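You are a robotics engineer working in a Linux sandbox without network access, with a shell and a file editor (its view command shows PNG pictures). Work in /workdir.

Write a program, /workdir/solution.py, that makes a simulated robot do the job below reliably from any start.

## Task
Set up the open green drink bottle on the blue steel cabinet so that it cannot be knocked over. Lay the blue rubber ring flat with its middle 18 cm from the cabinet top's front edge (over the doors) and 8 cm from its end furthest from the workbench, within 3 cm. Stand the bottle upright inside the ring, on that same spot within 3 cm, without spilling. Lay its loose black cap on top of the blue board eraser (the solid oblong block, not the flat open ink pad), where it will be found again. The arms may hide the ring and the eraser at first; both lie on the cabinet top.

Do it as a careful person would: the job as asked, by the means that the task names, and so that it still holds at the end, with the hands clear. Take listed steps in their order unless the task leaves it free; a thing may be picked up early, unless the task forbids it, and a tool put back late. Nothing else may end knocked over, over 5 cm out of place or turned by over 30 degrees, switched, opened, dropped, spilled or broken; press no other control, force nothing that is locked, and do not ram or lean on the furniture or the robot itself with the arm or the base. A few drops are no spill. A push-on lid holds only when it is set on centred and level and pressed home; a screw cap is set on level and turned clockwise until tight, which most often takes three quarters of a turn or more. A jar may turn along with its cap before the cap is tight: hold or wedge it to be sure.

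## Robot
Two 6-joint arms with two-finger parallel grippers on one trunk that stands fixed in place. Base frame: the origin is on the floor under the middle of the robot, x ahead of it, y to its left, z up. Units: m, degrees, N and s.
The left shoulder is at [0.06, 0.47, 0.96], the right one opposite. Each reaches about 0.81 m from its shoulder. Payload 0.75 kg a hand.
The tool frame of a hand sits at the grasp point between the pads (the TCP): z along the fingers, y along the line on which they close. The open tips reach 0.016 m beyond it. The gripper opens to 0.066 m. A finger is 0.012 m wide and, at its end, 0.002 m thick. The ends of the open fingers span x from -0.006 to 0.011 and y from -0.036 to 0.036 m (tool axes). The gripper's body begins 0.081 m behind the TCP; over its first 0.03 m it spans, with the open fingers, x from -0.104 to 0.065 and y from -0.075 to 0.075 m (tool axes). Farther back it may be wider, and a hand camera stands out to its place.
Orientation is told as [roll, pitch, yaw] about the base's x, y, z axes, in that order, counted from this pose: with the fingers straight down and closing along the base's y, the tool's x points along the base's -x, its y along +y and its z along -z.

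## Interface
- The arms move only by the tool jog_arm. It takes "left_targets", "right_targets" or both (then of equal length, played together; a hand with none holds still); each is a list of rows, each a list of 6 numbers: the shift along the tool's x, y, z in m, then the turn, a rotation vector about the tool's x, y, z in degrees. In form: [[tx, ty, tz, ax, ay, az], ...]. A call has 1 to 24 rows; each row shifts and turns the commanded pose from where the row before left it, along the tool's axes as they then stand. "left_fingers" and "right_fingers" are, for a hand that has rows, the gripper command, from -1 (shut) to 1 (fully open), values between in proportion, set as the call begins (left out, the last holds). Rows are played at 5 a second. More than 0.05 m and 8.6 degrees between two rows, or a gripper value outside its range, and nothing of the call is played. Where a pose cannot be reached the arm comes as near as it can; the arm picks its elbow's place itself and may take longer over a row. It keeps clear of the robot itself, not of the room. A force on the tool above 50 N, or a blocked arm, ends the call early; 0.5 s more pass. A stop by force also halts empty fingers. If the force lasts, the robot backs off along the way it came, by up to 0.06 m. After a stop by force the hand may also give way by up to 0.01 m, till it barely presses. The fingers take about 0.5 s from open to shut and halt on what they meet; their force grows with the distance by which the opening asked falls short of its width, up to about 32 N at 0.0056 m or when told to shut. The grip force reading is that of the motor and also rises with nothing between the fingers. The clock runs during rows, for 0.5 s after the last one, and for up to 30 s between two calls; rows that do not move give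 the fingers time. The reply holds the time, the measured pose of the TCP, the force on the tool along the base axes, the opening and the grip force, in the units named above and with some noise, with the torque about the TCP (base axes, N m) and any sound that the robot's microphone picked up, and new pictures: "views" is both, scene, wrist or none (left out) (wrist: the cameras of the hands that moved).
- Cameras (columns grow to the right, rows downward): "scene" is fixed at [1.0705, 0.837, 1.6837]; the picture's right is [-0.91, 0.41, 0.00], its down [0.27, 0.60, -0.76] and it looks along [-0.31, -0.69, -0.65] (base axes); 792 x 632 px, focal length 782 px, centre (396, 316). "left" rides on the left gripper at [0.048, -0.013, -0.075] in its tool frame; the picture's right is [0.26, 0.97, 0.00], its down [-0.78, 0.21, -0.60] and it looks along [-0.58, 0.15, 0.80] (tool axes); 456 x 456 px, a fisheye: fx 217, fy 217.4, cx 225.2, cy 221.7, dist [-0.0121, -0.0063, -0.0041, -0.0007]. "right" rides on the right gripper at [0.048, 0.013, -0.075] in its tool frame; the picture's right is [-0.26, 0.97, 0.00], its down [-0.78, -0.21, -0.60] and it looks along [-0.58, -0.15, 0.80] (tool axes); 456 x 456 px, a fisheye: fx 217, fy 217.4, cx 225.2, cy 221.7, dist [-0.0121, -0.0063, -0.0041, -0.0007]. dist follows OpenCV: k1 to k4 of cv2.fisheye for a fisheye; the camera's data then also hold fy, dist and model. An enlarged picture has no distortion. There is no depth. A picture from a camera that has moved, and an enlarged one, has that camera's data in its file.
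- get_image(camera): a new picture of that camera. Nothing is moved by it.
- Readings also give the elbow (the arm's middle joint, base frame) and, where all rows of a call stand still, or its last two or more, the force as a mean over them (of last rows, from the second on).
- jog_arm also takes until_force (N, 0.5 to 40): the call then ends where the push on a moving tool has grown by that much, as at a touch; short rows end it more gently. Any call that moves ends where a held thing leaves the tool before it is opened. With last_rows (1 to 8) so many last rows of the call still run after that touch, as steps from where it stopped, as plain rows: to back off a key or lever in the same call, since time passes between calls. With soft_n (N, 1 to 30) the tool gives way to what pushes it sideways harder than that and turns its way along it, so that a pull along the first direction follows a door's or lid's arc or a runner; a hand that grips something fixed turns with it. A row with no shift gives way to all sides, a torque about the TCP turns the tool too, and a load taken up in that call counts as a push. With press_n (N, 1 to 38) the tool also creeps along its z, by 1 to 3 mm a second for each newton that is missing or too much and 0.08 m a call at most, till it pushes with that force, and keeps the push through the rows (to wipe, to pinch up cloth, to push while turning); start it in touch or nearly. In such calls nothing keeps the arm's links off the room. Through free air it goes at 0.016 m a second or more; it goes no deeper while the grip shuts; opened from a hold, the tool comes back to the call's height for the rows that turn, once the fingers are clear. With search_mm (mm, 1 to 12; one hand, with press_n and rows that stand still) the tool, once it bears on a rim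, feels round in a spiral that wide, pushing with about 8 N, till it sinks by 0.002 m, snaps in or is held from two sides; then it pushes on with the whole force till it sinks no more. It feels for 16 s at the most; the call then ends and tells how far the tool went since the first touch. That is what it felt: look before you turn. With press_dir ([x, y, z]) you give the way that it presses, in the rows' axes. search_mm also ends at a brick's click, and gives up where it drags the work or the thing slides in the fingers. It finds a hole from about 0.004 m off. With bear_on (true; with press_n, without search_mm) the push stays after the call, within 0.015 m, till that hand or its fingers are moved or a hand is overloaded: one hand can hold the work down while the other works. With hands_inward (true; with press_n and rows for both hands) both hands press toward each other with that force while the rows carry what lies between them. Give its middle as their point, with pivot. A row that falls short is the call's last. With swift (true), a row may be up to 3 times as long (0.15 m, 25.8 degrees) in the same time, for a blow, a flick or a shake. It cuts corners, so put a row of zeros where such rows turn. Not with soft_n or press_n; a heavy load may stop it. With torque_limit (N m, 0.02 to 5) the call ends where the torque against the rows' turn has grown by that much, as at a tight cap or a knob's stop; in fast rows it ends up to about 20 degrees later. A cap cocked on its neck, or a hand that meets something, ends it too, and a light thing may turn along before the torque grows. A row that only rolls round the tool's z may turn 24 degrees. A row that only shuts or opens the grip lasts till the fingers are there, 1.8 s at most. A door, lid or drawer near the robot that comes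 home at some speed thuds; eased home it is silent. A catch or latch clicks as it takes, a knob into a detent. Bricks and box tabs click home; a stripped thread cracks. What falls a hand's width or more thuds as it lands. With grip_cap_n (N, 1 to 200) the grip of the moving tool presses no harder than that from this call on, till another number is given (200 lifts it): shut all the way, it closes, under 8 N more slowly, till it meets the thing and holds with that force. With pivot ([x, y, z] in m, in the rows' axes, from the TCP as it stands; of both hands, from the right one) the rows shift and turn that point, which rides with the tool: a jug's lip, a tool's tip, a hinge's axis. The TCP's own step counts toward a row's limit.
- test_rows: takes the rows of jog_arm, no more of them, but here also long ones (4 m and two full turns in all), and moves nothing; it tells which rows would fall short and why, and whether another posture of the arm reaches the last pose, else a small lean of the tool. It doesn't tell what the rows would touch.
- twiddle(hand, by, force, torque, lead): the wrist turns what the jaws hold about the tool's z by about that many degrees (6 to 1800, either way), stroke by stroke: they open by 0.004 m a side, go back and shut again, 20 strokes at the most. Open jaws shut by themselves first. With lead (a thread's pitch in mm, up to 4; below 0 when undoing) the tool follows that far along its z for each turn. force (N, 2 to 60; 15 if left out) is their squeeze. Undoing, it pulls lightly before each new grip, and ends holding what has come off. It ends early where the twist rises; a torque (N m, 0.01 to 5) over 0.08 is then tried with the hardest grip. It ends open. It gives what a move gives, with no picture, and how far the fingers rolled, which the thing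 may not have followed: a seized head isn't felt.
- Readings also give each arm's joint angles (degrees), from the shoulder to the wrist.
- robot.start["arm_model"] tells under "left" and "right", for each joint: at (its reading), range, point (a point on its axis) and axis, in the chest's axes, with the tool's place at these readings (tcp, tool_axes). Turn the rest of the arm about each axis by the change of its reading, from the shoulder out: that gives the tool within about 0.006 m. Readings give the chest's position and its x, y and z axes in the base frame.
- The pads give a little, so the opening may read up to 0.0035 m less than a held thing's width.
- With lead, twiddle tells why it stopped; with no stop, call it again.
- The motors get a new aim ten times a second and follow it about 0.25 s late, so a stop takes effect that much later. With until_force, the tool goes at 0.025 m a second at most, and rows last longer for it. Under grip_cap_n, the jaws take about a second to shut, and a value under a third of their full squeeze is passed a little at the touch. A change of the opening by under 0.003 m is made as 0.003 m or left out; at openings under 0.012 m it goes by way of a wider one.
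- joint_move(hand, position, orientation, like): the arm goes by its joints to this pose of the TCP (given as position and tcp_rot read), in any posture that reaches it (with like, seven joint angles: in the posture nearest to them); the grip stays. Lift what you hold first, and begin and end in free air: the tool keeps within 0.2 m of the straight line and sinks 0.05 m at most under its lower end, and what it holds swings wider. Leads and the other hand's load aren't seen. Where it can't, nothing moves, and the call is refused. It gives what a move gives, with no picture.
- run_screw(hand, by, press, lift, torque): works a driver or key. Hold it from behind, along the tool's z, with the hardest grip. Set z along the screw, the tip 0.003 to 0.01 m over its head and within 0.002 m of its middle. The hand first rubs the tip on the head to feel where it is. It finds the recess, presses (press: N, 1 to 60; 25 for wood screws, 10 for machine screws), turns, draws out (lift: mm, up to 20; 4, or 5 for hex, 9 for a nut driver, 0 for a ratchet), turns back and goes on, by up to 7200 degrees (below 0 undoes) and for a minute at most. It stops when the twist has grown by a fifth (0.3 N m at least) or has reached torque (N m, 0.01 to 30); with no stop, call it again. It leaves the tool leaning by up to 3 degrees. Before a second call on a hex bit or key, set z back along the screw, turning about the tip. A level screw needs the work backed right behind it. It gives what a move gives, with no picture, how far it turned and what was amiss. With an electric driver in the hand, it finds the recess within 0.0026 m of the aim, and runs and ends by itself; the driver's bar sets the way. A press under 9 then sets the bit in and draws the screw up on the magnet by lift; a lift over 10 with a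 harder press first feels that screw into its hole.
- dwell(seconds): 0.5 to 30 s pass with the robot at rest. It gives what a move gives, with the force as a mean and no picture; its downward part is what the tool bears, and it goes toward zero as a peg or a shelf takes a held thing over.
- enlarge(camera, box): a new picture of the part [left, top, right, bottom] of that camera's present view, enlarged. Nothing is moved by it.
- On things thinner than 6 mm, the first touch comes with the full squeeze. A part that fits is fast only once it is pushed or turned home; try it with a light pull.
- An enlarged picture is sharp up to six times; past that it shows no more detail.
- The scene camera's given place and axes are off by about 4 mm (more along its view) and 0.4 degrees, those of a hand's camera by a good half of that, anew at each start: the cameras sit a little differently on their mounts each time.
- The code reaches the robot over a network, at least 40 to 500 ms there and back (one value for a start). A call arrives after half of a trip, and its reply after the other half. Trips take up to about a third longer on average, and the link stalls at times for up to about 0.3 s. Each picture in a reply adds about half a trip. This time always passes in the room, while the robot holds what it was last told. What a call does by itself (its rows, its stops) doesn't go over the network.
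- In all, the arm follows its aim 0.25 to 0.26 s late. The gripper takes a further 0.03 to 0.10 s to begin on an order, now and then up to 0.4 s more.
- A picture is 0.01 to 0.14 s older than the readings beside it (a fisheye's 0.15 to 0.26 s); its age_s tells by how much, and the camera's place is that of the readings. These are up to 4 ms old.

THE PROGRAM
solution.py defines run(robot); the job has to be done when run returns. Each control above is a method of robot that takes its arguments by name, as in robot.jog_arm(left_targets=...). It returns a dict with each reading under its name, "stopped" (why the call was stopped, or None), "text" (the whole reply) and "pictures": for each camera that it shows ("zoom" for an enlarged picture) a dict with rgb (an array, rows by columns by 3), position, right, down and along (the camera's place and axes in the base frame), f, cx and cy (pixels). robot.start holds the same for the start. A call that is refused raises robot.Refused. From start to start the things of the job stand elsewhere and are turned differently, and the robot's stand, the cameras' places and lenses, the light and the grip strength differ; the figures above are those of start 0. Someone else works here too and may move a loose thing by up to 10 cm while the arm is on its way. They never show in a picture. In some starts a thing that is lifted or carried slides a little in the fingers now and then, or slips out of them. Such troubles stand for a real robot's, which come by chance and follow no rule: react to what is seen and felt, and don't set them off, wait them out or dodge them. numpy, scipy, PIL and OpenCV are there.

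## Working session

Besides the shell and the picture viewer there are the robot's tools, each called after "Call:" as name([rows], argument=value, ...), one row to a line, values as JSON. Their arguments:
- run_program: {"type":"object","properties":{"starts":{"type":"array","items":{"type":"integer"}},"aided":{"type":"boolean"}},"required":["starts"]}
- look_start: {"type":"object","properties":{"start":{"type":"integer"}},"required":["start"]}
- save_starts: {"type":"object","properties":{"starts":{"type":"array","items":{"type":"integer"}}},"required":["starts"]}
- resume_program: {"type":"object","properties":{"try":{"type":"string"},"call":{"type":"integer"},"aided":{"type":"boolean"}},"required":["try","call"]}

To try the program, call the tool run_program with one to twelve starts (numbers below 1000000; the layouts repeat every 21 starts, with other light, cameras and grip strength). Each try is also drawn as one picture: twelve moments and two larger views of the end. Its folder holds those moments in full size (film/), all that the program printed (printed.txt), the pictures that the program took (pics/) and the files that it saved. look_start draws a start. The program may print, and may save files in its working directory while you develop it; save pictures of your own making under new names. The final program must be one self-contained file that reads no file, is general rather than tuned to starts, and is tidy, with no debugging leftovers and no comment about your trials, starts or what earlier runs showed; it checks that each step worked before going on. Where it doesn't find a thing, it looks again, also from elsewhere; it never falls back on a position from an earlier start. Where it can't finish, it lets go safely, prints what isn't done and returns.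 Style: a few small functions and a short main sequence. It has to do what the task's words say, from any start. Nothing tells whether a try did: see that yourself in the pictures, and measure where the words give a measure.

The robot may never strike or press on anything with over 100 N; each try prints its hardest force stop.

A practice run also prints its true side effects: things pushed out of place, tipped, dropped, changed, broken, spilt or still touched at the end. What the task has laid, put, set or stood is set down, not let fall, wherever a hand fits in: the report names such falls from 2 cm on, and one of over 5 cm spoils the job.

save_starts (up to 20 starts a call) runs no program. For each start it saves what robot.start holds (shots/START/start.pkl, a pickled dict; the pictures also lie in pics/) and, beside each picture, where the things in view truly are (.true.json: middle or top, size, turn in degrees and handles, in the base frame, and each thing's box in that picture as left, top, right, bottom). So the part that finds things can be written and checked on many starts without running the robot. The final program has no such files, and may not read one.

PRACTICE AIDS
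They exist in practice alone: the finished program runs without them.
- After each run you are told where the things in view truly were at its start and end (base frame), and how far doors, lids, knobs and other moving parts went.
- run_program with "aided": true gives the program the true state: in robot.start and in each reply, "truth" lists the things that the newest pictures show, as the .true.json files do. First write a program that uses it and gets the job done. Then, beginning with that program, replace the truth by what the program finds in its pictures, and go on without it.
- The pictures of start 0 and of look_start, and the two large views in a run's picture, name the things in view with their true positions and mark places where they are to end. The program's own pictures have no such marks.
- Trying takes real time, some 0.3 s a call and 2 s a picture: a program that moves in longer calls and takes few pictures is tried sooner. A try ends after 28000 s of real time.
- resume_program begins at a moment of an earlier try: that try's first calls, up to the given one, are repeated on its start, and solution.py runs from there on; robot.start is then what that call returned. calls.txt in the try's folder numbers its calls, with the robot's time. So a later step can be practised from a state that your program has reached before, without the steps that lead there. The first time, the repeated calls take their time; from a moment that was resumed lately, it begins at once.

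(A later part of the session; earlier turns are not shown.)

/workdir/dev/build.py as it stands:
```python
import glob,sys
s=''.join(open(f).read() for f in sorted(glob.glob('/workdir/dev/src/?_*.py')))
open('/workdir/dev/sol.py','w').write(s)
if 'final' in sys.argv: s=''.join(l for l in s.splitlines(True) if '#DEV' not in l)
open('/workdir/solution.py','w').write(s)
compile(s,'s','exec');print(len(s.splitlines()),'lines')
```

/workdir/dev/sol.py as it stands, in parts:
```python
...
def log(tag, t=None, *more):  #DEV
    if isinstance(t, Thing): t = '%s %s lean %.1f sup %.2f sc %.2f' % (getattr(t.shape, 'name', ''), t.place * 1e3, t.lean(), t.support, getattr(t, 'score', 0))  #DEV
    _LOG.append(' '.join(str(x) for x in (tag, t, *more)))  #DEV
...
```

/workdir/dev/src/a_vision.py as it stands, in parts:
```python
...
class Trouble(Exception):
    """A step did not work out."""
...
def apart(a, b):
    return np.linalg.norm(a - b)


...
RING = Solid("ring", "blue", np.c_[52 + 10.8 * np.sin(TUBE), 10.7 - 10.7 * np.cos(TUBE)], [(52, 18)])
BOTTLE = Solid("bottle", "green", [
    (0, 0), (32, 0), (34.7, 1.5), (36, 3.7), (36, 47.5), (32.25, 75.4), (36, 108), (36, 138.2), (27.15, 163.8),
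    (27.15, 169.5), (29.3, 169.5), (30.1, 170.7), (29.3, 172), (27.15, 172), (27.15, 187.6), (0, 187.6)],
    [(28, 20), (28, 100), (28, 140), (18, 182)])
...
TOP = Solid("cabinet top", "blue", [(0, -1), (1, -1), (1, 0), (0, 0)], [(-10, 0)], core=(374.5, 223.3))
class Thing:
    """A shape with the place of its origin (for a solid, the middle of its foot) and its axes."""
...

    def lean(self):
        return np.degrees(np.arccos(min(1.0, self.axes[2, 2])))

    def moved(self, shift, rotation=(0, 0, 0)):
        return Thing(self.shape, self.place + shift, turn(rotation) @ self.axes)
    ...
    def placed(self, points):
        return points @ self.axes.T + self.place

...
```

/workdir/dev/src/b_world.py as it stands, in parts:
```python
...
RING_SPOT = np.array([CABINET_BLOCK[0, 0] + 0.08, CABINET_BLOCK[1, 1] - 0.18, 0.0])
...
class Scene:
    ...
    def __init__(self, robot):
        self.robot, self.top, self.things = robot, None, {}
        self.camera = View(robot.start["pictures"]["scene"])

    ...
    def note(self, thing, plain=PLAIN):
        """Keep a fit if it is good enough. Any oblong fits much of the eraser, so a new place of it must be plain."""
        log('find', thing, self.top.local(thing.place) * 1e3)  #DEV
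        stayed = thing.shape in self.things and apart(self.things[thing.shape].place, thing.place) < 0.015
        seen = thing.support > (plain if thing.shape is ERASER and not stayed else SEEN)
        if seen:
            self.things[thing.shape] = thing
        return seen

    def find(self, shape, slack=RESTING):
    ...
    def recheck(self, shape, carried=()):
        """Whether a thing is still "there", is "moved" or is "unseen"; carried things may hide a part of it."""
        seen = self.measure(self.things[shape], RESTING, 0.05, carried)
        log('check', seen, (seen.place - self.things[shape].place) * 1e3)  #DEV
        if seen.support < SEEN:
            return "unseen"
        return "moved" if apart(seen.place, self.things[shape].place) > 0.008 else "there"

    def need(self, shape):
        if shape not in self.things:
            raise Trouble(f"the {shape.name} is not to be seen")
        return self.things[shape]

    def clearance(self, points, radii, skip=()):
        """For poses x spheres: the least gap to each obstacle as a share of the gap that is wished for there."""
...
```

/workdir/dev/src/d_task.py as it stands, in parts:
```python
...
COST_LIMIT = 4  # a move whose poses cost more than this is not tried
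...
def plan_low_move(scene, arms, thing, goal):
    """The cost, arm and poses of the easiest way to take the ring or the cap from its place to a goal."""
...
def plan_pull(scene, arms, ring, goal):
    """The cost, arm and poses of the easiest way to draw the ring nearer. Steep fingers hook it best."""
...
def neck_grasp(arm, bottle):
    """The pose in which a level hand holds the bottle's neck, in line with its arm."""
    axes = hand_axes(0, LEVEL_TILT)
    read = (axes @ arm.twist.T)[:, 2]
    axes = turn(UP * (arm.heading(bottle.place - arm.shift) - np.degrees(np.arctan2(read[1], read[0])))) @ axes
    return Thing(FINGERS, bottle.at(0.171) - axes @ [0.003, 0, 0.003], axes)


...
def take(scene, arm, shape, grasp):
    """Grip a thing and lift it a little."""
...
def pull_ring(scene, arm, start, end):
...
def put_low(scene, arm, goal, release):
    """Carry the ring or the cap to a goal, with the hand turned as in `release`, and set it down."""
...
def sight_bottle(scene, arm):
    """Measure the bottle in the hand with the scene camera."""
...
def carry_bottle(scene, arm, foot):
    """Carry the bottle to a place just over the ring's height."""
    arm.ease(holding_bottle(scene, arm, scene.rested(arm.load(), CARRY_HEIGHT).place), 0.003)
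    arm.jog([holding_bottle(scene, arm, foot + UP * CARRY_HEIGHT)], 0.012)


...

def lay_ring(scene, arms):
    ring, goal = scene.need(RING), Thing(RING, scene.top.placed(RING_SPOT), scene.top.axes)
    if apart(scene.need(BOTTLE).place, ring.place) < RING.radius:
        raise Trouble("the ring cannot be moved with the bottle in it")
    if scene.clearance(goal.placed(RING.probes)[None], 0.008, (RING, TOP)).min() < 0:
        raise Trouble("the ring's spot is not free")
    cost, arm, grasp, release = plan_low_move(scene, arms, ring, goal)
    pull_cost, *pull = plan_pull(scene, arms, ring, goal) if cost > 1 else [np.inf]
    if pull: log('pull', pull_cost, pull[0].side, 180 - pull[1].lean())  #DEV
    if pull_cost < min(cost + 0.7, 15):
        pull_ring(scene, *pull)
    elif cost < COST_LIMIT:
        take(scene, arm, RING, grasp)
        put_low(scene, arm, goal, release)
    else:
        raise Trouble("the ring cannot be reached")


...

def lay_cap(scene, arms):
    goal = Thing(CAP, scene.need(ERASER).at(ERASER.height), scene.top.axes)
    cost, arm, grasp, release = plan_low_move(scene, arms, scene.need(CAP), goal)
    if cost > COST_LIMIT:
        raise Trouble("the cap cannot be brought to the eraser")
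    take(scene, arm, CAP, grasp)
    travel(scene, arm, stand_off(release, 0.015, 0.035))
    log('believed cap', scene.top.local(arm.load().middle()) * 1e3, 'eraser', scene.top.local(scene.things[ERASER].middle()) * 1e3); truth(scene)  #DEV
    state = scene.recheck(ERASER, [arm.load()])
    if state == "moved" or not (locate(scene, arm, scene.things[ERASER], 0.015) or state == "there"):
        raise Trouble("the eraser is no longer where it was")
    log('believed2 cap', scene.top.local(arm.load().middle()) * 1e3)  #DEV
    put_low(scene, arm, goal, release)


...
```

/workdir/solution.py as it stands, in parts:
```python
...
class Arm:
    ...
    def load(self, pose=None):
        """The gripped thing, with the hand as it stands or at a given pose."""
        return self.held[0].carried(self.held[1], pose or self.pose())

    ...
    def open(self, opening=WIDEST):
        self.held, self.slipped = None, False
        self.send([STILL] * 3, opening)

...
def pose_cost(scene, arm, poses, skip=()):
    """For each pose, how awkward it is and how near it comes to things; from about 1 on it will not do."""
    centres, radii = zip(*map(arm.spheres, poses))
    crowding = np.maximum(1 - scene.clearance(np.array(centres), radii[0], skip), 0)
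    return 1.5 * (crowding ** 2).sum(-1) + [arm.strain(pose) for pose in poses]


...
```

```bash
cd /workdir/dev; cp -r src src_v3; python3 - <<'E'
p='src/a_vision.py';s=open(p).read()
s=s.replace('''    def lean(self):
        return np.degrees(np.arccos(min(1.0, self.axes[2, 2])))

''','''    def lean(self): return np.degrees(np.arccos(min(1.0, self.axes[2, 2])))  #DEV
''')
open(p,'w').write(s)
p='src/b_world.py';s=open(p).read()
s=s.replace('''        self.robot, self.top, self.things = robot, None, {}
''','''        self.robot, self.top, self.things, self.first_places = robot, None, {}, {}
''')
s=s.replace('''            self.things[thing.shape] = thing
        return seen''','''            self.things[thing.shape] = thing
            self.first_places.setdefault(thing.shape, thing.place)
        return seen''')
open(p,'w').write(s)
p='src/d_task.py';s=open(p).read()
old=s[s.index('def lay_ring'):s.index('def lay_cap')]
new='''def move_ring(scene, arms, ring, goal):
    """Carry the ring to a goal, or only draw it nearer if it lies too far off for a good grip."""
    cost, arm, grasp, release = plan_low_move(scene, arms, ring, goal)
    pull_cost, *pull = plan_pull(scene, arms, ring, goal) if cost > 1 else [np.inf]
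    if pull: log('pull', pull_cost, pull[0].side, 180 - pull[1].lean())  #DEV
    if pull_cost < min(cost + 0.7, 15):
        pull_ring(scene, *pull)
    elif cost < COST_LIMIT:
        take(scene, arm, RING, grasp)
        put_low(scene, arm, goal, release)
    else:
        raise Trouble("the ring cannot be reached")


def bring_bottle(scene, arms, foot):
    """Take the bottle and carry it to just above a place. Returns the arm that holds it."""
    ends = scene.need(BOTTLE), Thing(BOTTLE, foot)
    costs = [round(pose_cost(scene, arm, [neck_grasp(arm, end) for end in ends], [BOTTLE]).sum()) for arm in arms]
    log('bcost', [pose_cost(scene, arm, [neck_grasp(arm, end) for end in ends], [BOTTLE]) for arm in arms])  #DEV
    if min(costs) > COST_LIMIT:
        raise Trouble("the bottle cannot be brought to its place")
    arm = arms[np.argmin(costs)]
    take(scene, arm, BOTTLE, neck_grasp(arm, ends[0]))
    gripped = arm.load()
    sight_bottle(scene, arm)
    if gripped.place[2] - arm.load().place[2] > 0.008:
        raise Trouble("the bottle has slid in the fingers")
    carry_bottle(scene, arm, foot)
    return arm


def lay_ring(scene, arms):
    ring, goal = scene.need(RING), Thing(RING, scene.top.placed(RING_SPOT), scene.top.axes)
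    foot, aside = scene.need(BOTTLE).place, scene.first_places[BOTTLE]
    bottle_in_the_way = min(apart(foot, ring.place), apart(foot, goal.place)) < RING.radius + BOTTLE.radius
    if bottle_in_the_way and apart(foot, aside) > 0.015:
        put_bottle(scene, bring_bottle(scene, arms, aside), aside)
    elif scene.clearance(goal.placed(RING.probes)[None], 0.008, (RING, TOP)).min() > 0:
        move_ring(scene, arms, ring, goal)
    else:
        raise Trouble("the ring's spot is not free")


def stand_bottle(scene, arms):
    foot = scene.need(RING).place
    arm = bring_bottle(scene, arms, foot)
    if scene.recheck(RING, [arm.load()]) != "there":
        raise Trouble("the ring is no longer where it was")
    put_bottle(scene, arm, foot)


'''
s=s.replace(old,new);open(p,'w').write(s)
E
cat > test_off.txt <<'E'
_true = RING_SPOT.copy(); RING_SPOT += [0.025, -0.03, 0]
_pb = put_bottle
def put_bottle(scene, arm, foot):
    _pb(scene, arm, foot)
    if apart(foot, scene.first_places[BOTTLE]) > 0.05: RING_SPOT[:] = _true
E
python3 build.py; cat test_off.txt >> ../solution.py
```

```text
1151 lines
```

Call:
run_program(starts=[15,13,18], aided=true)

```text
start 15: the program ran to its end; ended at 410 s after 296 calls; force stops 0; side effects: none; picture: runs/040_start15/film.png
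truly, at the start (base frame, m): ball ring middle [0.632, -0.086, 0.903], turned -50.0 degrees; steel cabinet top top [0.748, 0.205, 0.893], turned -130.0 degrees; drink bottle middle [0.394, 0.053, 0.987], turned -44.0 degrees; lid middle [0.474, 0.159, 0.901], turned 140.0 degrees; board eraser middle [0.639, 0.109, 0.908], turned -13.0 degrees
truly, at the end (base frame, m): ball ring middle [0.529, 0.007, 0.903], turned -26.0 degrees; steel cabinet top top [0.748, 0.205, 0.893], turned -130.0 degrees; drink bottle middle [0.528, 0.006, 0.987], turned -56.0 degrees; lid middle [0.647, 0.109, 0.931], turned 140.0 degrees; board eraser middle [0.643, 0.112, 0.908], turned -12.0 degrees
Done.

start 13: the program ran to its end; ended at 407 s after 301 calls; force stops 0; side effects: none; picture: runs/040_start13/film.png
truly, at the start (base frame, m): ball ring middle [0.708, -0.141, 0.911], turned 33.0 degrees; steel cabinet top top [0.831, 0.048, 0.9], turned -141.0 degrees; drink bottle middle [0.451, -0.012, 0.994], turned -52.0 degrees; lid middle [0.553, 0.058, 0.908], turned 129.0 degrees; board eraser middle [0.714, 0.098, 0.915], turned 53.0 degrees
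truly, at the end (base frame, m): ball ring middle [0.574, -0.1, 0.911], turned 53.0 degrees; steel cabinet top top [0.831, 0.048, 0.9], turned -141.0 degrees; drink bottle middle [0.574, -0.1, 0.994], turned -67.0 degrees; lid middle [0.717, 0.095, 0.938], turned 154.0 degrees; board eraser middle [0.716, 0.098, 0.915], turned 53.0 degrees
truly, parts that move: right steel cabinet door turns from 0 (shut) to 105 (open) degrees: 0 at the start, 0 to 0 on the way, 0 at the end
Done.

start 18: the program ran to its end; ended at 388 s after 283 calls; force stops 0; side effects: none; picture: runs/040_start18/film.png
truly, at the start (base frame, m): ball ring middle [0.577, -0.126, 0.917], turned -42.0 degrees; steel cabinet top top [0.741, 0.161, 0.906], turned -134.0 degrees; drink bottle middle [0.411, 0.064, 1.0], turned 48.0 degrees; lid middle [0.464, 0.136, 0.914], turned 136.0 degrees; board eraser middle [0.621, 0.125, 0.921], turned 148.0 degrees
truly, at the end (base frame, m): ball ring middle [0.505, -0.02, 0.917], turned -27.0 degrees; steel cabinet top top [0.741, 0.161, 0.906], turned -134.0 degrees; drink bottle middle [0.506, -0.019, 1.0], turned 46.0 degrees; lid middle [0.627, 0.126, 0.944], turned 144.0 degrees; board eraser middle [0.624, 0.124, 0.921], turned 148.0 degrees
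Done.
```

```bash
cd /workdir/dev; python3 build.py final; cd ..; awk 'length>120{print FNR": "length}' solution.py; grep -c "DEV" solution.py; md5sum solution.py; tail -22 solution.py
```

```text
1089 lines
0
aacdd4cc875dd1a77e1d7cca9f08d6a5  solution.py
    done = {lay_ring: near(RING, spot, 0.022 if inside else 0.013), stand_bottle: inside and near(BOTTLE, spot, 0.022),
            lay_cap: ERASER in things and near(CAP, things[ERASER].at(ERASER.height), 0.015)}
    return [step for step in STEPS if not done[step]]


STEPS = {lay_ring: "laying the ring on its spot", stand_bottle: "standing the bottle in the ring",
         lay_cap: "laying the cap on the eraser"}


def run(robot):
    scene, arms = Scene(robot), [Arm(robot, "right"), Arm(robot, "left")]
    to_do = list(STEPS)
    for rounds_left in range(14, 0, -1):
        try:
            survey(scene, arms)
            to_do = unfinished(scene)
            if not to_do or rounds_left <= 2:
                break
            to_do[0](scene, arms)
        except (Trouble, robot.Refused) as trouble:
            print(f"Trouble: {trouble}")
    print("Not done: " + "; ".join(STEPS[step] for step in to_do) if to_do else "Done.")
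```

Call:
run_program(starts=[20,117,118,119,120,121,122,123,124,125,1008,2017], aided=false)

```text
start 20: the program ran to its end; ended at 269 s after 127 calls; force stops 0; side effects: none; picture: runs/041_start20/film.png
truly, at the start (base frame, m): ball ring middle [0.714, -0.107, 0.92], turned -126.0 degrees; steel cabinet top top [0.814, 0.14, 0.91], turned -135.0 degrees; drink bottle middle [0.45, 0.042, 1.004], turned -30.0 degrees; lid middle [0.537, 0.118, 0.918], turned 135.0 degrees; board eraser middle [0.733, 0.148, 0.925], turned -78.0 degrees
truly, at the end (base frame, m): ball ring middle [0.573, -0.041, 0.92], turned -93.0 degrees; steel cabinet top top [0.814, 0.14, 0.91], turned -135.0 degrees; drink bottle middle [0.572, -0.039, 1.004], turned -43.0 degrees; lid middle [0.734, 0.146, 0.948], turned 131.0 degrees; board eraser middle [0.733, 0.148, 0.925], turned -78.0 degrees
Done.

start 117: the program ran to its end; ended at 251 s after 122 calls; force stops 0; side effects: none; picture: runs/041_start117/film.png
truly, at the start (base frame, m): ball ring middle [0.677, -0.033, 0.914], turned -135.0 degrees; steel cabinet top top [0.784, 0.232, 0.903], turned -132.0 degrees; drink bottle middle [0.429, 0.099, 0.997], turned 143.0 degrees; lid middle [0.509, 0.196, 0.911], turned 138.0 degrees; board eraser middle [0.721, 0.135, 0.918], turned -16.0 degrees
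truly, at the end (base frame, m): ball ring middle [0.555, 0.039, 0.914], turned -102.0 degrees; steel cabinet top top [0.784, 0.232, 0.903], turned -132.0 degrees; drink bottle middle [0.556, 0.041, 0.997], turned 131.0 degrees; lid middle [0.724, 0.133, 0.941], turned 156.0 degrees; board eraser middle [0.722, 0.134, 0.918], turned -16.0 degrees
Done.

start 118: the program ran to its end; ended at 238 s after 126 calls; force stops 0; side effects: none; picture: runs/041_start118/film.png
truly, at the start (base frame, m): ball ring middle [0.708, -0.141, 0.911], turned 33.0 degrees; steel cabinet top top [0.831, 0.048, 0.9], turned -141.0 degrees; drink bottle middle [0.451, -0.012, 0.994], turned -52.0 degrees; lid middle [0.553, 0.058, 0.908], turned 129.0 degrees; board eraser middle [0.714, 0.098, 0.915], turned 53.0 degrees
truly, at the end (base frame, m): ball ring middle [0.571, -0.103, 0.911], turned 53.0 degrees; steel cabinet top top [0.831, 0.048, 0.9], turned -141.0 degrees; drink bottle middle [0.571, -0.102, 0.994], turned -66.0 degrees; lid middle [0.72, 0.095, 0.938], turned 154.0 degrees; board eraser middle [0.717, 0.097, 0.915], turned 53.0 degrees
Done.

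start 119: the program ran to its end; ended at 395 s after 218 calls; force stops 0; side effects: none; picture: runs/041_start119/film.png
truly, at the start (base frame, m): ball ring middle [0.66, -0.113, 0.918], turned 137.0 degrees; steel cabinet top top [0.801, 0.166, 0.908], turned -133.0 degrees; drink bottle middle [0.48, 0.056, 1.002], turned 138.0 degrees; lid middle [0.524, 0.137, 0.916], turned 137.0 degrees; board eraser middle [0.697, 0.136, 0.923], turned -101.0 degrees
truly, at the end (base frame, m): ball ring middle [0.571, -0.02, 0.918], turned 156.0 degrees; steel cabinet top top [0.801, 0.166, 0.908], turned -133.0 degrees; drink bottle middle [0.573, -0.018, 1.002], turned 140.0 degrees; lid middle [0.703, 0.134, 0.946], turned 147.0 degrees; board eraser middle [0.698, 0.135, 0.923], turned -101.0 degrees
truly, parts that move: right steel cabinet door turns from 0 (shut) to 105 (open) degrees: 0 at the start, 0 to 0 on the way, 0 at the end
Trouble: the right arm was stopped: stopped in row 3 (right hand): the held thing left the tool; the commanded pose is now the measured one
Trouble: the bottle has slid in the fingers
Trouble: the right arm was stopped: stopped in row 2 (right hand): the held thing left the tool; the commanded pose is now the measured one
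Done.

start 120: the program ran to its end; ended at 291 s after 161 calls; force stops 0; side effects: none; picture: runs/041_start120/film.png
truly, at the start (base frame, m): ball ring middle [0.632, -0.086, 0.903], turned -50.0 degrees; steel cabinet top top [0.748, 0.205, 0.893], turned -129.0 degrees; drink bottle middle [0.394, 0.053, 0.987], turned -44.0 degrees; lid middle [0.474, 0.159, 0.901], turned 141.0 degrees; board eraser middle [0.639, 0.109, 0.908], turned -13.0 degrees
truly, at the end (base frame, m): ball ring middle [0.527, 0.008, 0.903], turned -3.0 degrees; steel cabinet top top [0.748, 0.205, 0.893], turned -129.0 degrees; drink bottle middle [0.528, 0.009, 0.987], turned -56.0 degrees; lid middle [0.642, 0.107, 0.931], turned 136.0 degrees; board eraser middle [0.639, 0.109, 0.908], turned -13.0 degrees
Trouble: the ring is no longer where it was
Done.

start 121: the program ran to its end; ended at 356 s after 187 calls; force stops 0; side effects: none; picture: runs/041_start121/film.png
truly, at the start (base frame, m): ball ring middle [0.593, -0.026, 0.903], turned 46.0 degrees; steel cabinet top top [0.739, 0.25, 0.893], turned -131.0 degrees; drink bottle middle [0.394, 0.142, 0.986], turned -55.0 degrees; lid middle [0.463, 0.212, 0.9], turned 139.0 degrees; board eraser middle [0.686, 0.148, 0.907], turned 144.0 degrees
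truly, at the end (base frame, m): ball ring middle [0.512, 0.055, 0.903], turned 64.0 degrees; steel cabinet top top [0.739, 0.25, 0.893], turned -131.0 degrees; drink bottle middle [0.513, 0.058, 0.986], turned -67.0 degrees; lid middle [0.69, 0.147, 0.93], turned 128.0 degrees; board eraser middle [0.689, 0.146, 0.907], turned 145.0 degrees
Trouble: the bottle has slid in the fingers
Trouble: the right arm was stopped: stopped in row 1 (right hand): the held thing left the tool; the commanded pose is now the measured one
Done.

start 122: the program ran to its end; ended at 237 s after 135 calls; force stops 0; side effects: none; picture: runs/041_start122/film.png
truly, at the start (base frame, m): ball ring middle [0.628, -0.063, 0.914], turned 134.0 degrees; steel cabinet top top [0.792, 0.19, 0.903], turned -136.0 degrees; drink bottle middle [0.425, 0.088, 0.997], turned -45.0 degrees; lid middle [0.514, 0.176, 0.911], turned 134.0 degrees; board eraser middle [0.646, 0.202, 0.918], turned 160.0 degrees
truly, at the end (base frame, m): ball ring middle [0.552, 0.022, 0.914], turned 157.0 degrees; steel cabinet top top [0.792, 0.19, 0.903], turned -136.0 degrees; drink bottle middle [0.553, 0.024, 0.997], turned -57.0 degrees; lid middle [0.647, 0.202, 0.941], turned 142.0 degrees; board eraser middle [0.646, 0.202, 0.918], turned 160.0 degrees
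Trouble: the ring is no longer where it was
Done.

start 123: the program ran to its end; ended at 223 s after 118 calls; force stops 0; side effects: none; picture: runs/041_start123/film.png
truly, at the start (base frame, m): ball ring middle [0.577, -0.127, 0.917], turned -42.0 degrees; steel cabinet top top [0.741, 0.16, 0.906], turned -134.0 degrees; drink bottle middle [0.411, 0.064, 1.0], turned 48.0 degrees; lid middle [0.464, 0.136, 0.914], turned 136.0 degrees; board eraser middle [0.622, 0.124, 0.921], turned 148.0 degrees
truly, at the end (base frame, m): ball ring middle [0.507, -0.02, 0.917], turned -29.0 degrees; steel cabinet top top [0.741, 0.16, 0.906], turned -134.0 degrees; drink bottle middle [0.509, -0.018, 1.0], turned 37.0 degrees; lid middle [0.625, 0.122, 0.944], turned 144.0 degrees; board eraser middle [0.623, 0.124, 0.921], turned 148.0 degrees
Done.

start 124: the program ran to its end; ended at 342 s after 191 calls; force stops 0; side effects: none; picture: runs/041_start124/film.png
truly, at the start (base frame, m): ball ring middle [0.676, -0.084, 0.917], turned -44.0 degrees; steel cabinet top top [0.791, 0.208, 0.906], turned -130.0 degrees; drink bottle middle [0.442, 0.054, 1.0], turned -18.0 degrees; lid middle [0.517, 0.162, 0.914], turned 140.0 degrees; board eraser middle [0.721, 0.155, 0.921], turned -35.0 degrees
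truly, at the end (base frame, m): ball ring middle [0.568, 0.014, 0.917], turned -19.0 degrees; steel cabinet top top [0.791, 0.208, 0.906], turned -130.0 degrees; drink bottle middle [0.568, 0.015, 1.0], turned -29.0 degrees; lid middle [0.724, 0.152, 0.944], turned 162.0 degrees; board eraser middle [0.721, 0.155, 0.921], turned -35.0 degrees
Trouble: the ring is no longer where it was
Trouble: the right arm was stopped: stopped in row 1 (right hand): the held thing left the tool; the commanded pose is now the measured one
Done.

start 125: the program ran to its end; ended at 240 s after 122 calls; force stops 0; side effects: none; picture: runs/041_start125/film.png
truly, at the start (base frame, m): ball ring middle [0.714, -0.107, 0.92], turned -126.0 degrees; steel cabinet top top [0.814, 0.14, 0.91], turned -135.0 degrees; drink bottle middle [0.45, 0.042, 1.004], turned -30.0 degrees; lid middle [0.537, 0.118, 0.918], turned 135.0 degrees; board eraser middle [0.733, 0.148, 0.925], turned -78.0 degrees
truly, at the end (base frame, m): ball ring middle [0.572, -0.041, 0.92], turned -93.0 degrees; steel cabinet top top [0.814, 0.14, 0.91], turned -135.0 degrees; drink bottle middle [0.572, -0.043, 1.004], turned -44.0 degrees; lid middle [0.736, 0.146, 0.948], turned 131.0 degrees; board eraser middle [0.734, 0.147, 0.925], turned -78.0 degrees
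Done.

start 1008: the program ran to its end; ended at 278 s after 133 calls; force stops 0; side effects: none; picture: runs/041_start1008/film.png
truly, at the start (base frame, m): ball ring middle [0.627, -0.137, 0.91], turned 139.0 degrees; steel cabinet top top [0.778, 0.151, 0.9], turned -136.0 degrees; drink bottle middle [0.414, 0.055, 0.994], turned -119.0 degrees; lid middle [0.501, 0.138, 0.908], turned 134.0 degrees; board eraser middle [0.671, 0.085, 0.915], turned -31.0 degrees
truly, at the end (base frame, m): ball ring middle [0.535, -0.022, 0.91], turned -171.0 degrees; steel cabinet top top [0.778, 0.151, 0.9], turned -136.0 degrees; drink bottle middle [0.536, -0.02, 0.994], turned -133.0 degrees; lid middle [0.674, 0.082, 0.938], turned 124.0 degrees; board eraser middle [0.672, 0.084, 0.915], turned -31.0 degrees
Trouble: the ring is no longer where it was
Done.

start 2017: the program ran to its end; ended at 248 s after 122 calls; force stops 0; side effects: none; picture: runs/041_start2017/film.png
truly, at the start (base frame, m): ball ring middle [0.652, -0.019, 0.905], turned 142.0 degrees; steel cabinet top top [0.768, 0.271, 0.894], turned -128.0 degrees; drink bottle middle [0.428, 0.119, 0.988], turned 119.0 degrees; lid middle [0.495, 0.218, 0.902], turned 142.0 degrees; board eraser middle [0.691, 0.183, 0.909], turned -45.0 degrees
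truly, at the end (base frame, m): ball ring middle [0.552, 0.067, 0.905], turned 167.0 degrees; steel cabinet top top [0.768, 0.271, 0.894], turned -128.0 degrees; drink bottle middle [0.553, 0.068, 0.988], turned 108.0 degrees; lid middle [0.695, 0.181, 0.932], turned 138.0 degrees; board eraser middle [0.692, 0.182, 0.909], turned -45.0 degrees
Done.
```

```bash
cd /workdir/dev; cat > meas.py <<'E'
import sys,numpy as np
for l in sys.stdin:
    s,rx,ry,tx,ty,yaw,bx,by,cx,cy,ex,ey=map(float,l.split());a=np.radians(yaw+180);R=np.array([[np.cos(a),-np.sin(a)],[np.sin(a),np.cos(a)]])
    r,b=[(np.array(p)-[tx,ty])@R for p in((rx,ry),(bx,by))];g=np.array([-300,47])
    print('%5d ring: %3.0f from front, %3.0f from end, off %2.0f | bottle off %2.0f, from ring %1.0f | cap from eraser middle %1.0f'%(s,227-r[1],r[0]+380,np.linalg.norm(r-g),np.linalg.norm(b-g),np.linalg.norm(b-r),np.hypot(cx-ex,cy-ey)))
E
python3 meas.py <<'E'
20 573 -41 814 140 -135 572 -39 734 146 733 148
117 555 39 784 232 -132 556 41 724 133 722 134
118 571 -103 831 48 -141 571 -102 720 95 717 97
119 571 -20 801 166 -133 573 -18 703 134 698 135
120 527 8 748 205 -129.5 528 9 642 107 639 109
121 512 55 739 250 -131 513 58 690 147 689 146
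122 552 22 792 190 -136 553 24 647 202 646 202
123 507 -20 741 160 -134 509 -18 625 122 623 124
124 568 14 791 208 -130 568 15 724 152 721 155
125 572 -41 814 140 -135 572 -43 736 146 734 147
1008 535 -22 778 151 -136 536 -20 674 82 672 84
2017 552 67 768 271 -128 553 68 695 181 692 182
E
ls ../runs/041_start119 ../runs/041_start119/film; ls ../runs/041_start119/pics | wc -l;  ls ../runs/041_start119/pics | head -4
```

```text
   20 ring: 185 from front,  82 from end, off  5 | bottle off  3, from ring 2 | cap from eraser middle 2
  117 ring: 186 from front,  83 from end, off  7 | bottle off  8, from ring 2 | cap from eraser middle 2
  118 ring: 181 from front,  83 from end, off  3 | bottle off  4, from ring 1 | cap from eraser middle 4
  119 ring: 186 from front,  87 from end, off  9 | bottle off 11, from ring 3 | cap from eraser middle 5
  120 ring: 182 from front,  87 from end, off  8 | bottle off  9, from ring 1 | cap from eraser middle 4
  121 ring: 184 from front,  84 from end, off  5 | bottle off  7, from ring 3 | cap from eraser middle 1
  122 ring: 181 from front,  91 from end, off 11 | bottle off 13, from ring 2 | cap from eraser middle 1
  123 ring: 184 from front,  88 from end, off  9 | bottle off 11, from ring 3 | cap from eraser middle 3
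  124 ring: 181 from front,  88 from end, off  8 | bottle off  9, from ring 1 | cap from eraser middle 4
  125 ring: 184 from front,  81 from end, off  4 | bottle off  5, from ring 2 | cap from eraser middle 2
 1008 ring: 183 from front,  85 from end, off  6 | bottle off  7, from ring 2 | cap from eraser middle 3
 2017 ring: 182 from front,  86 from end, off  7 | bottle off  8, from ring 1 | cap from eraser middle 3
../runs/041_start119:
calls.txt
film
film.png
pics
printed.txt
solution.py

../runs/041_start119/film:
00_0s.png
01_11s.png
02_31s.png
03_70s.png
04_97s.png
05_118s.png
06_152s.png
07_180s.png
08_225s.png
09_284s.png
10_335s.png
11_395s.png
174
000_left.json
000_left.png
000_right.json
000_right.png
```

View /workdir/runs/041_start20/film.png

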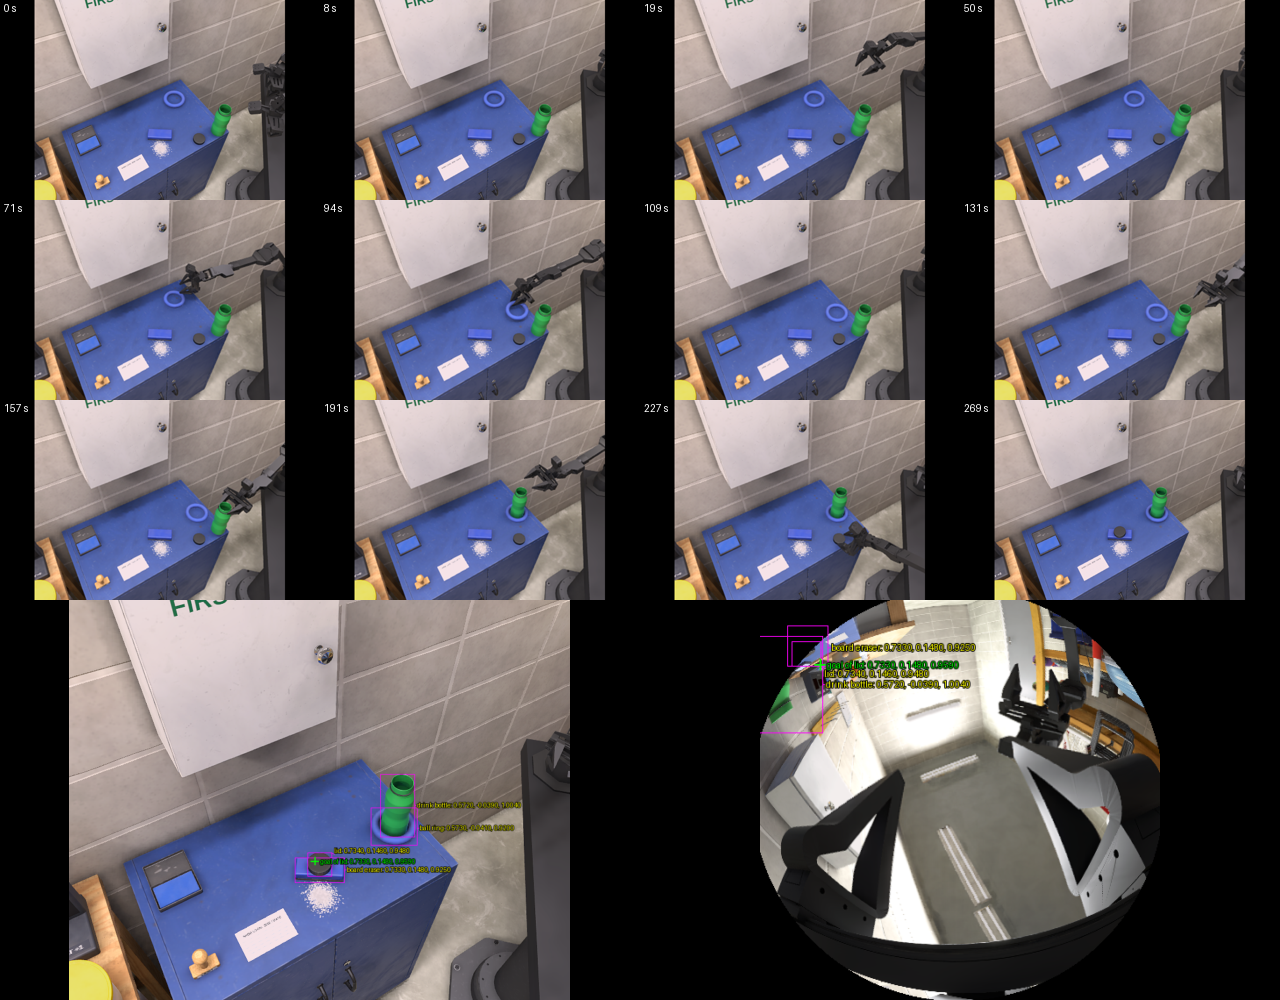

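View /workdir/runs/041_start119/film.png

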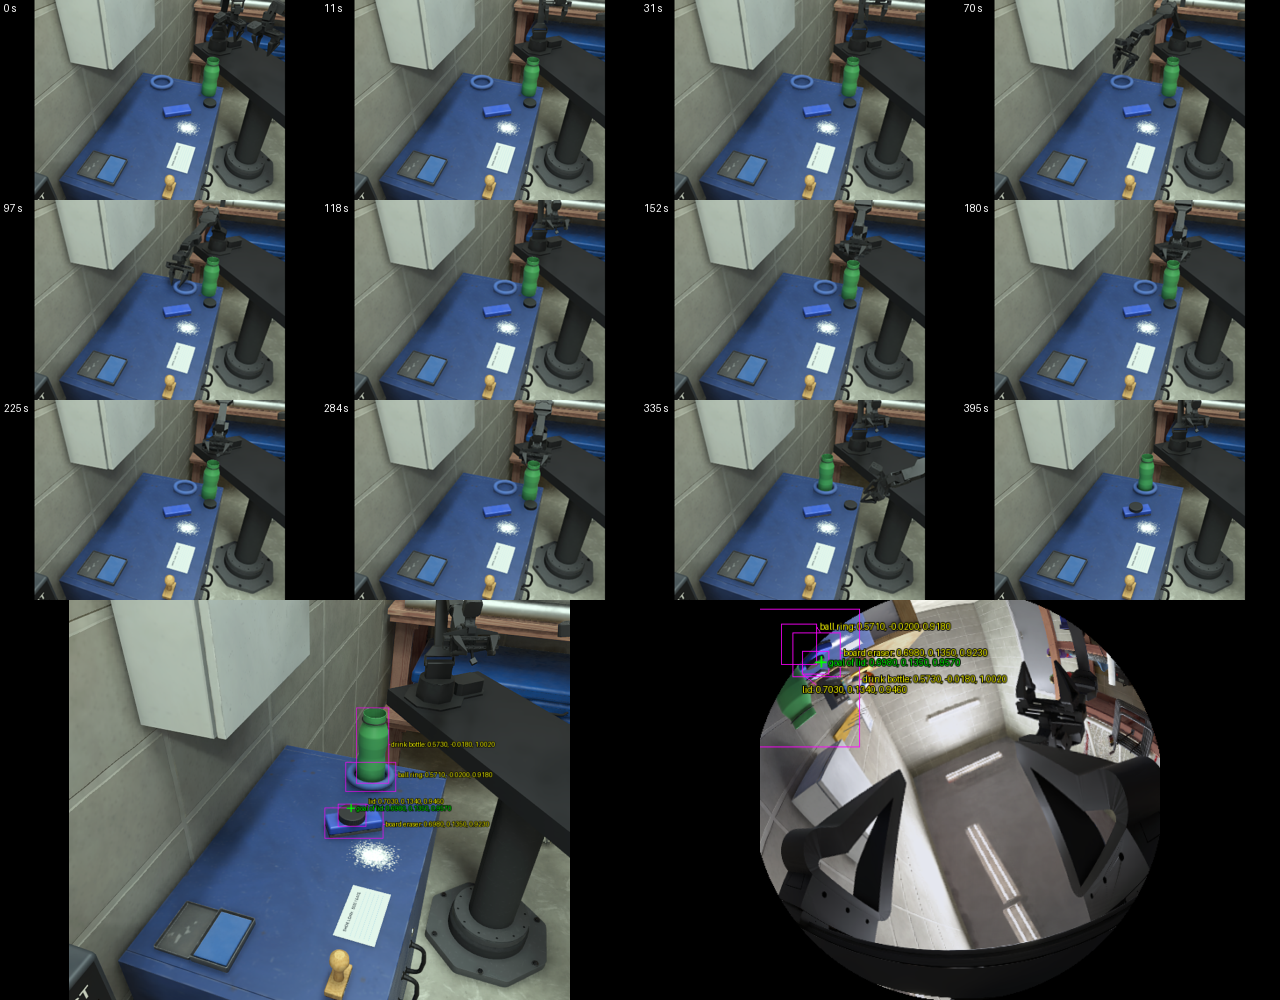

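```bash
cd /workdir; md5sum solution.py; wc -l solution.py; ls runs | tail -15; for s in 119 121 124; do echo "== $s"; cat runs/041_start$s/printed.txt; ls runs/041_start$s; done
```

```text
aacdd4cc875dd1a77e1d7cca9f08d6a5  solution.py
1089 solution.py
040_start13
040_start15
040_start18
041_start1008
041_start117
041_start118
041_start119
041_start120
041_start121
041_start122
041_start123
041_start124
041_start125
041_start20
041_start2017
== 119
Trouble: the right arm was stopped: stopped in row 3 (right hand): the held thing left the tool; the commanded pose is now the measured one
Trouble: the bottle has slid in the fingers
Trouble: the right arm was stopped: stopped in row 2 (right hand): the held thing left the tool; the commanded pose is now the measured one
Done.
calls.txt
film
film.png
pics
printed.txt
solution.py
== 121
Trouble: the bottle has slid in the fingers
Trouble: the right arm was stopped: stopped in row 1 (right hand): the held thing left the tool; the commanded pose is now the measured one
Done.
calls.txt
film
film.png
pics
printed.txt
solution.py
== 124
Trouble: the ring is no longer where it was
Trouble: the right arm was stopped: stopped in row 1 (right hand): the held thing left the tool; the commanded pose is now the measured one
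Done.
calls.txt
film
film.png
pics
printed.txt
solution.py
```

```bash
cd /workdir; for s in 121 124; do echo "== $s"; cut -c1-220 runs/041_start$s/calls.txt | grep -n -i -E "left the|slid|stop|slip|thud" | head -20; wc -l runs/041_start$s/calls.txt; done; head -5 runs/041_start124/calls.txt | cut -c1-300
```

```text
== 121
187 runs/041_start121/calls.txt
== 124
191 runs/041_start124/calls.txt
1 3.1 s joint_move
2 4.5 s joint_move
3 4.6 s get_image
4 6.2 s get_image
5 6.6 s enlarge
```

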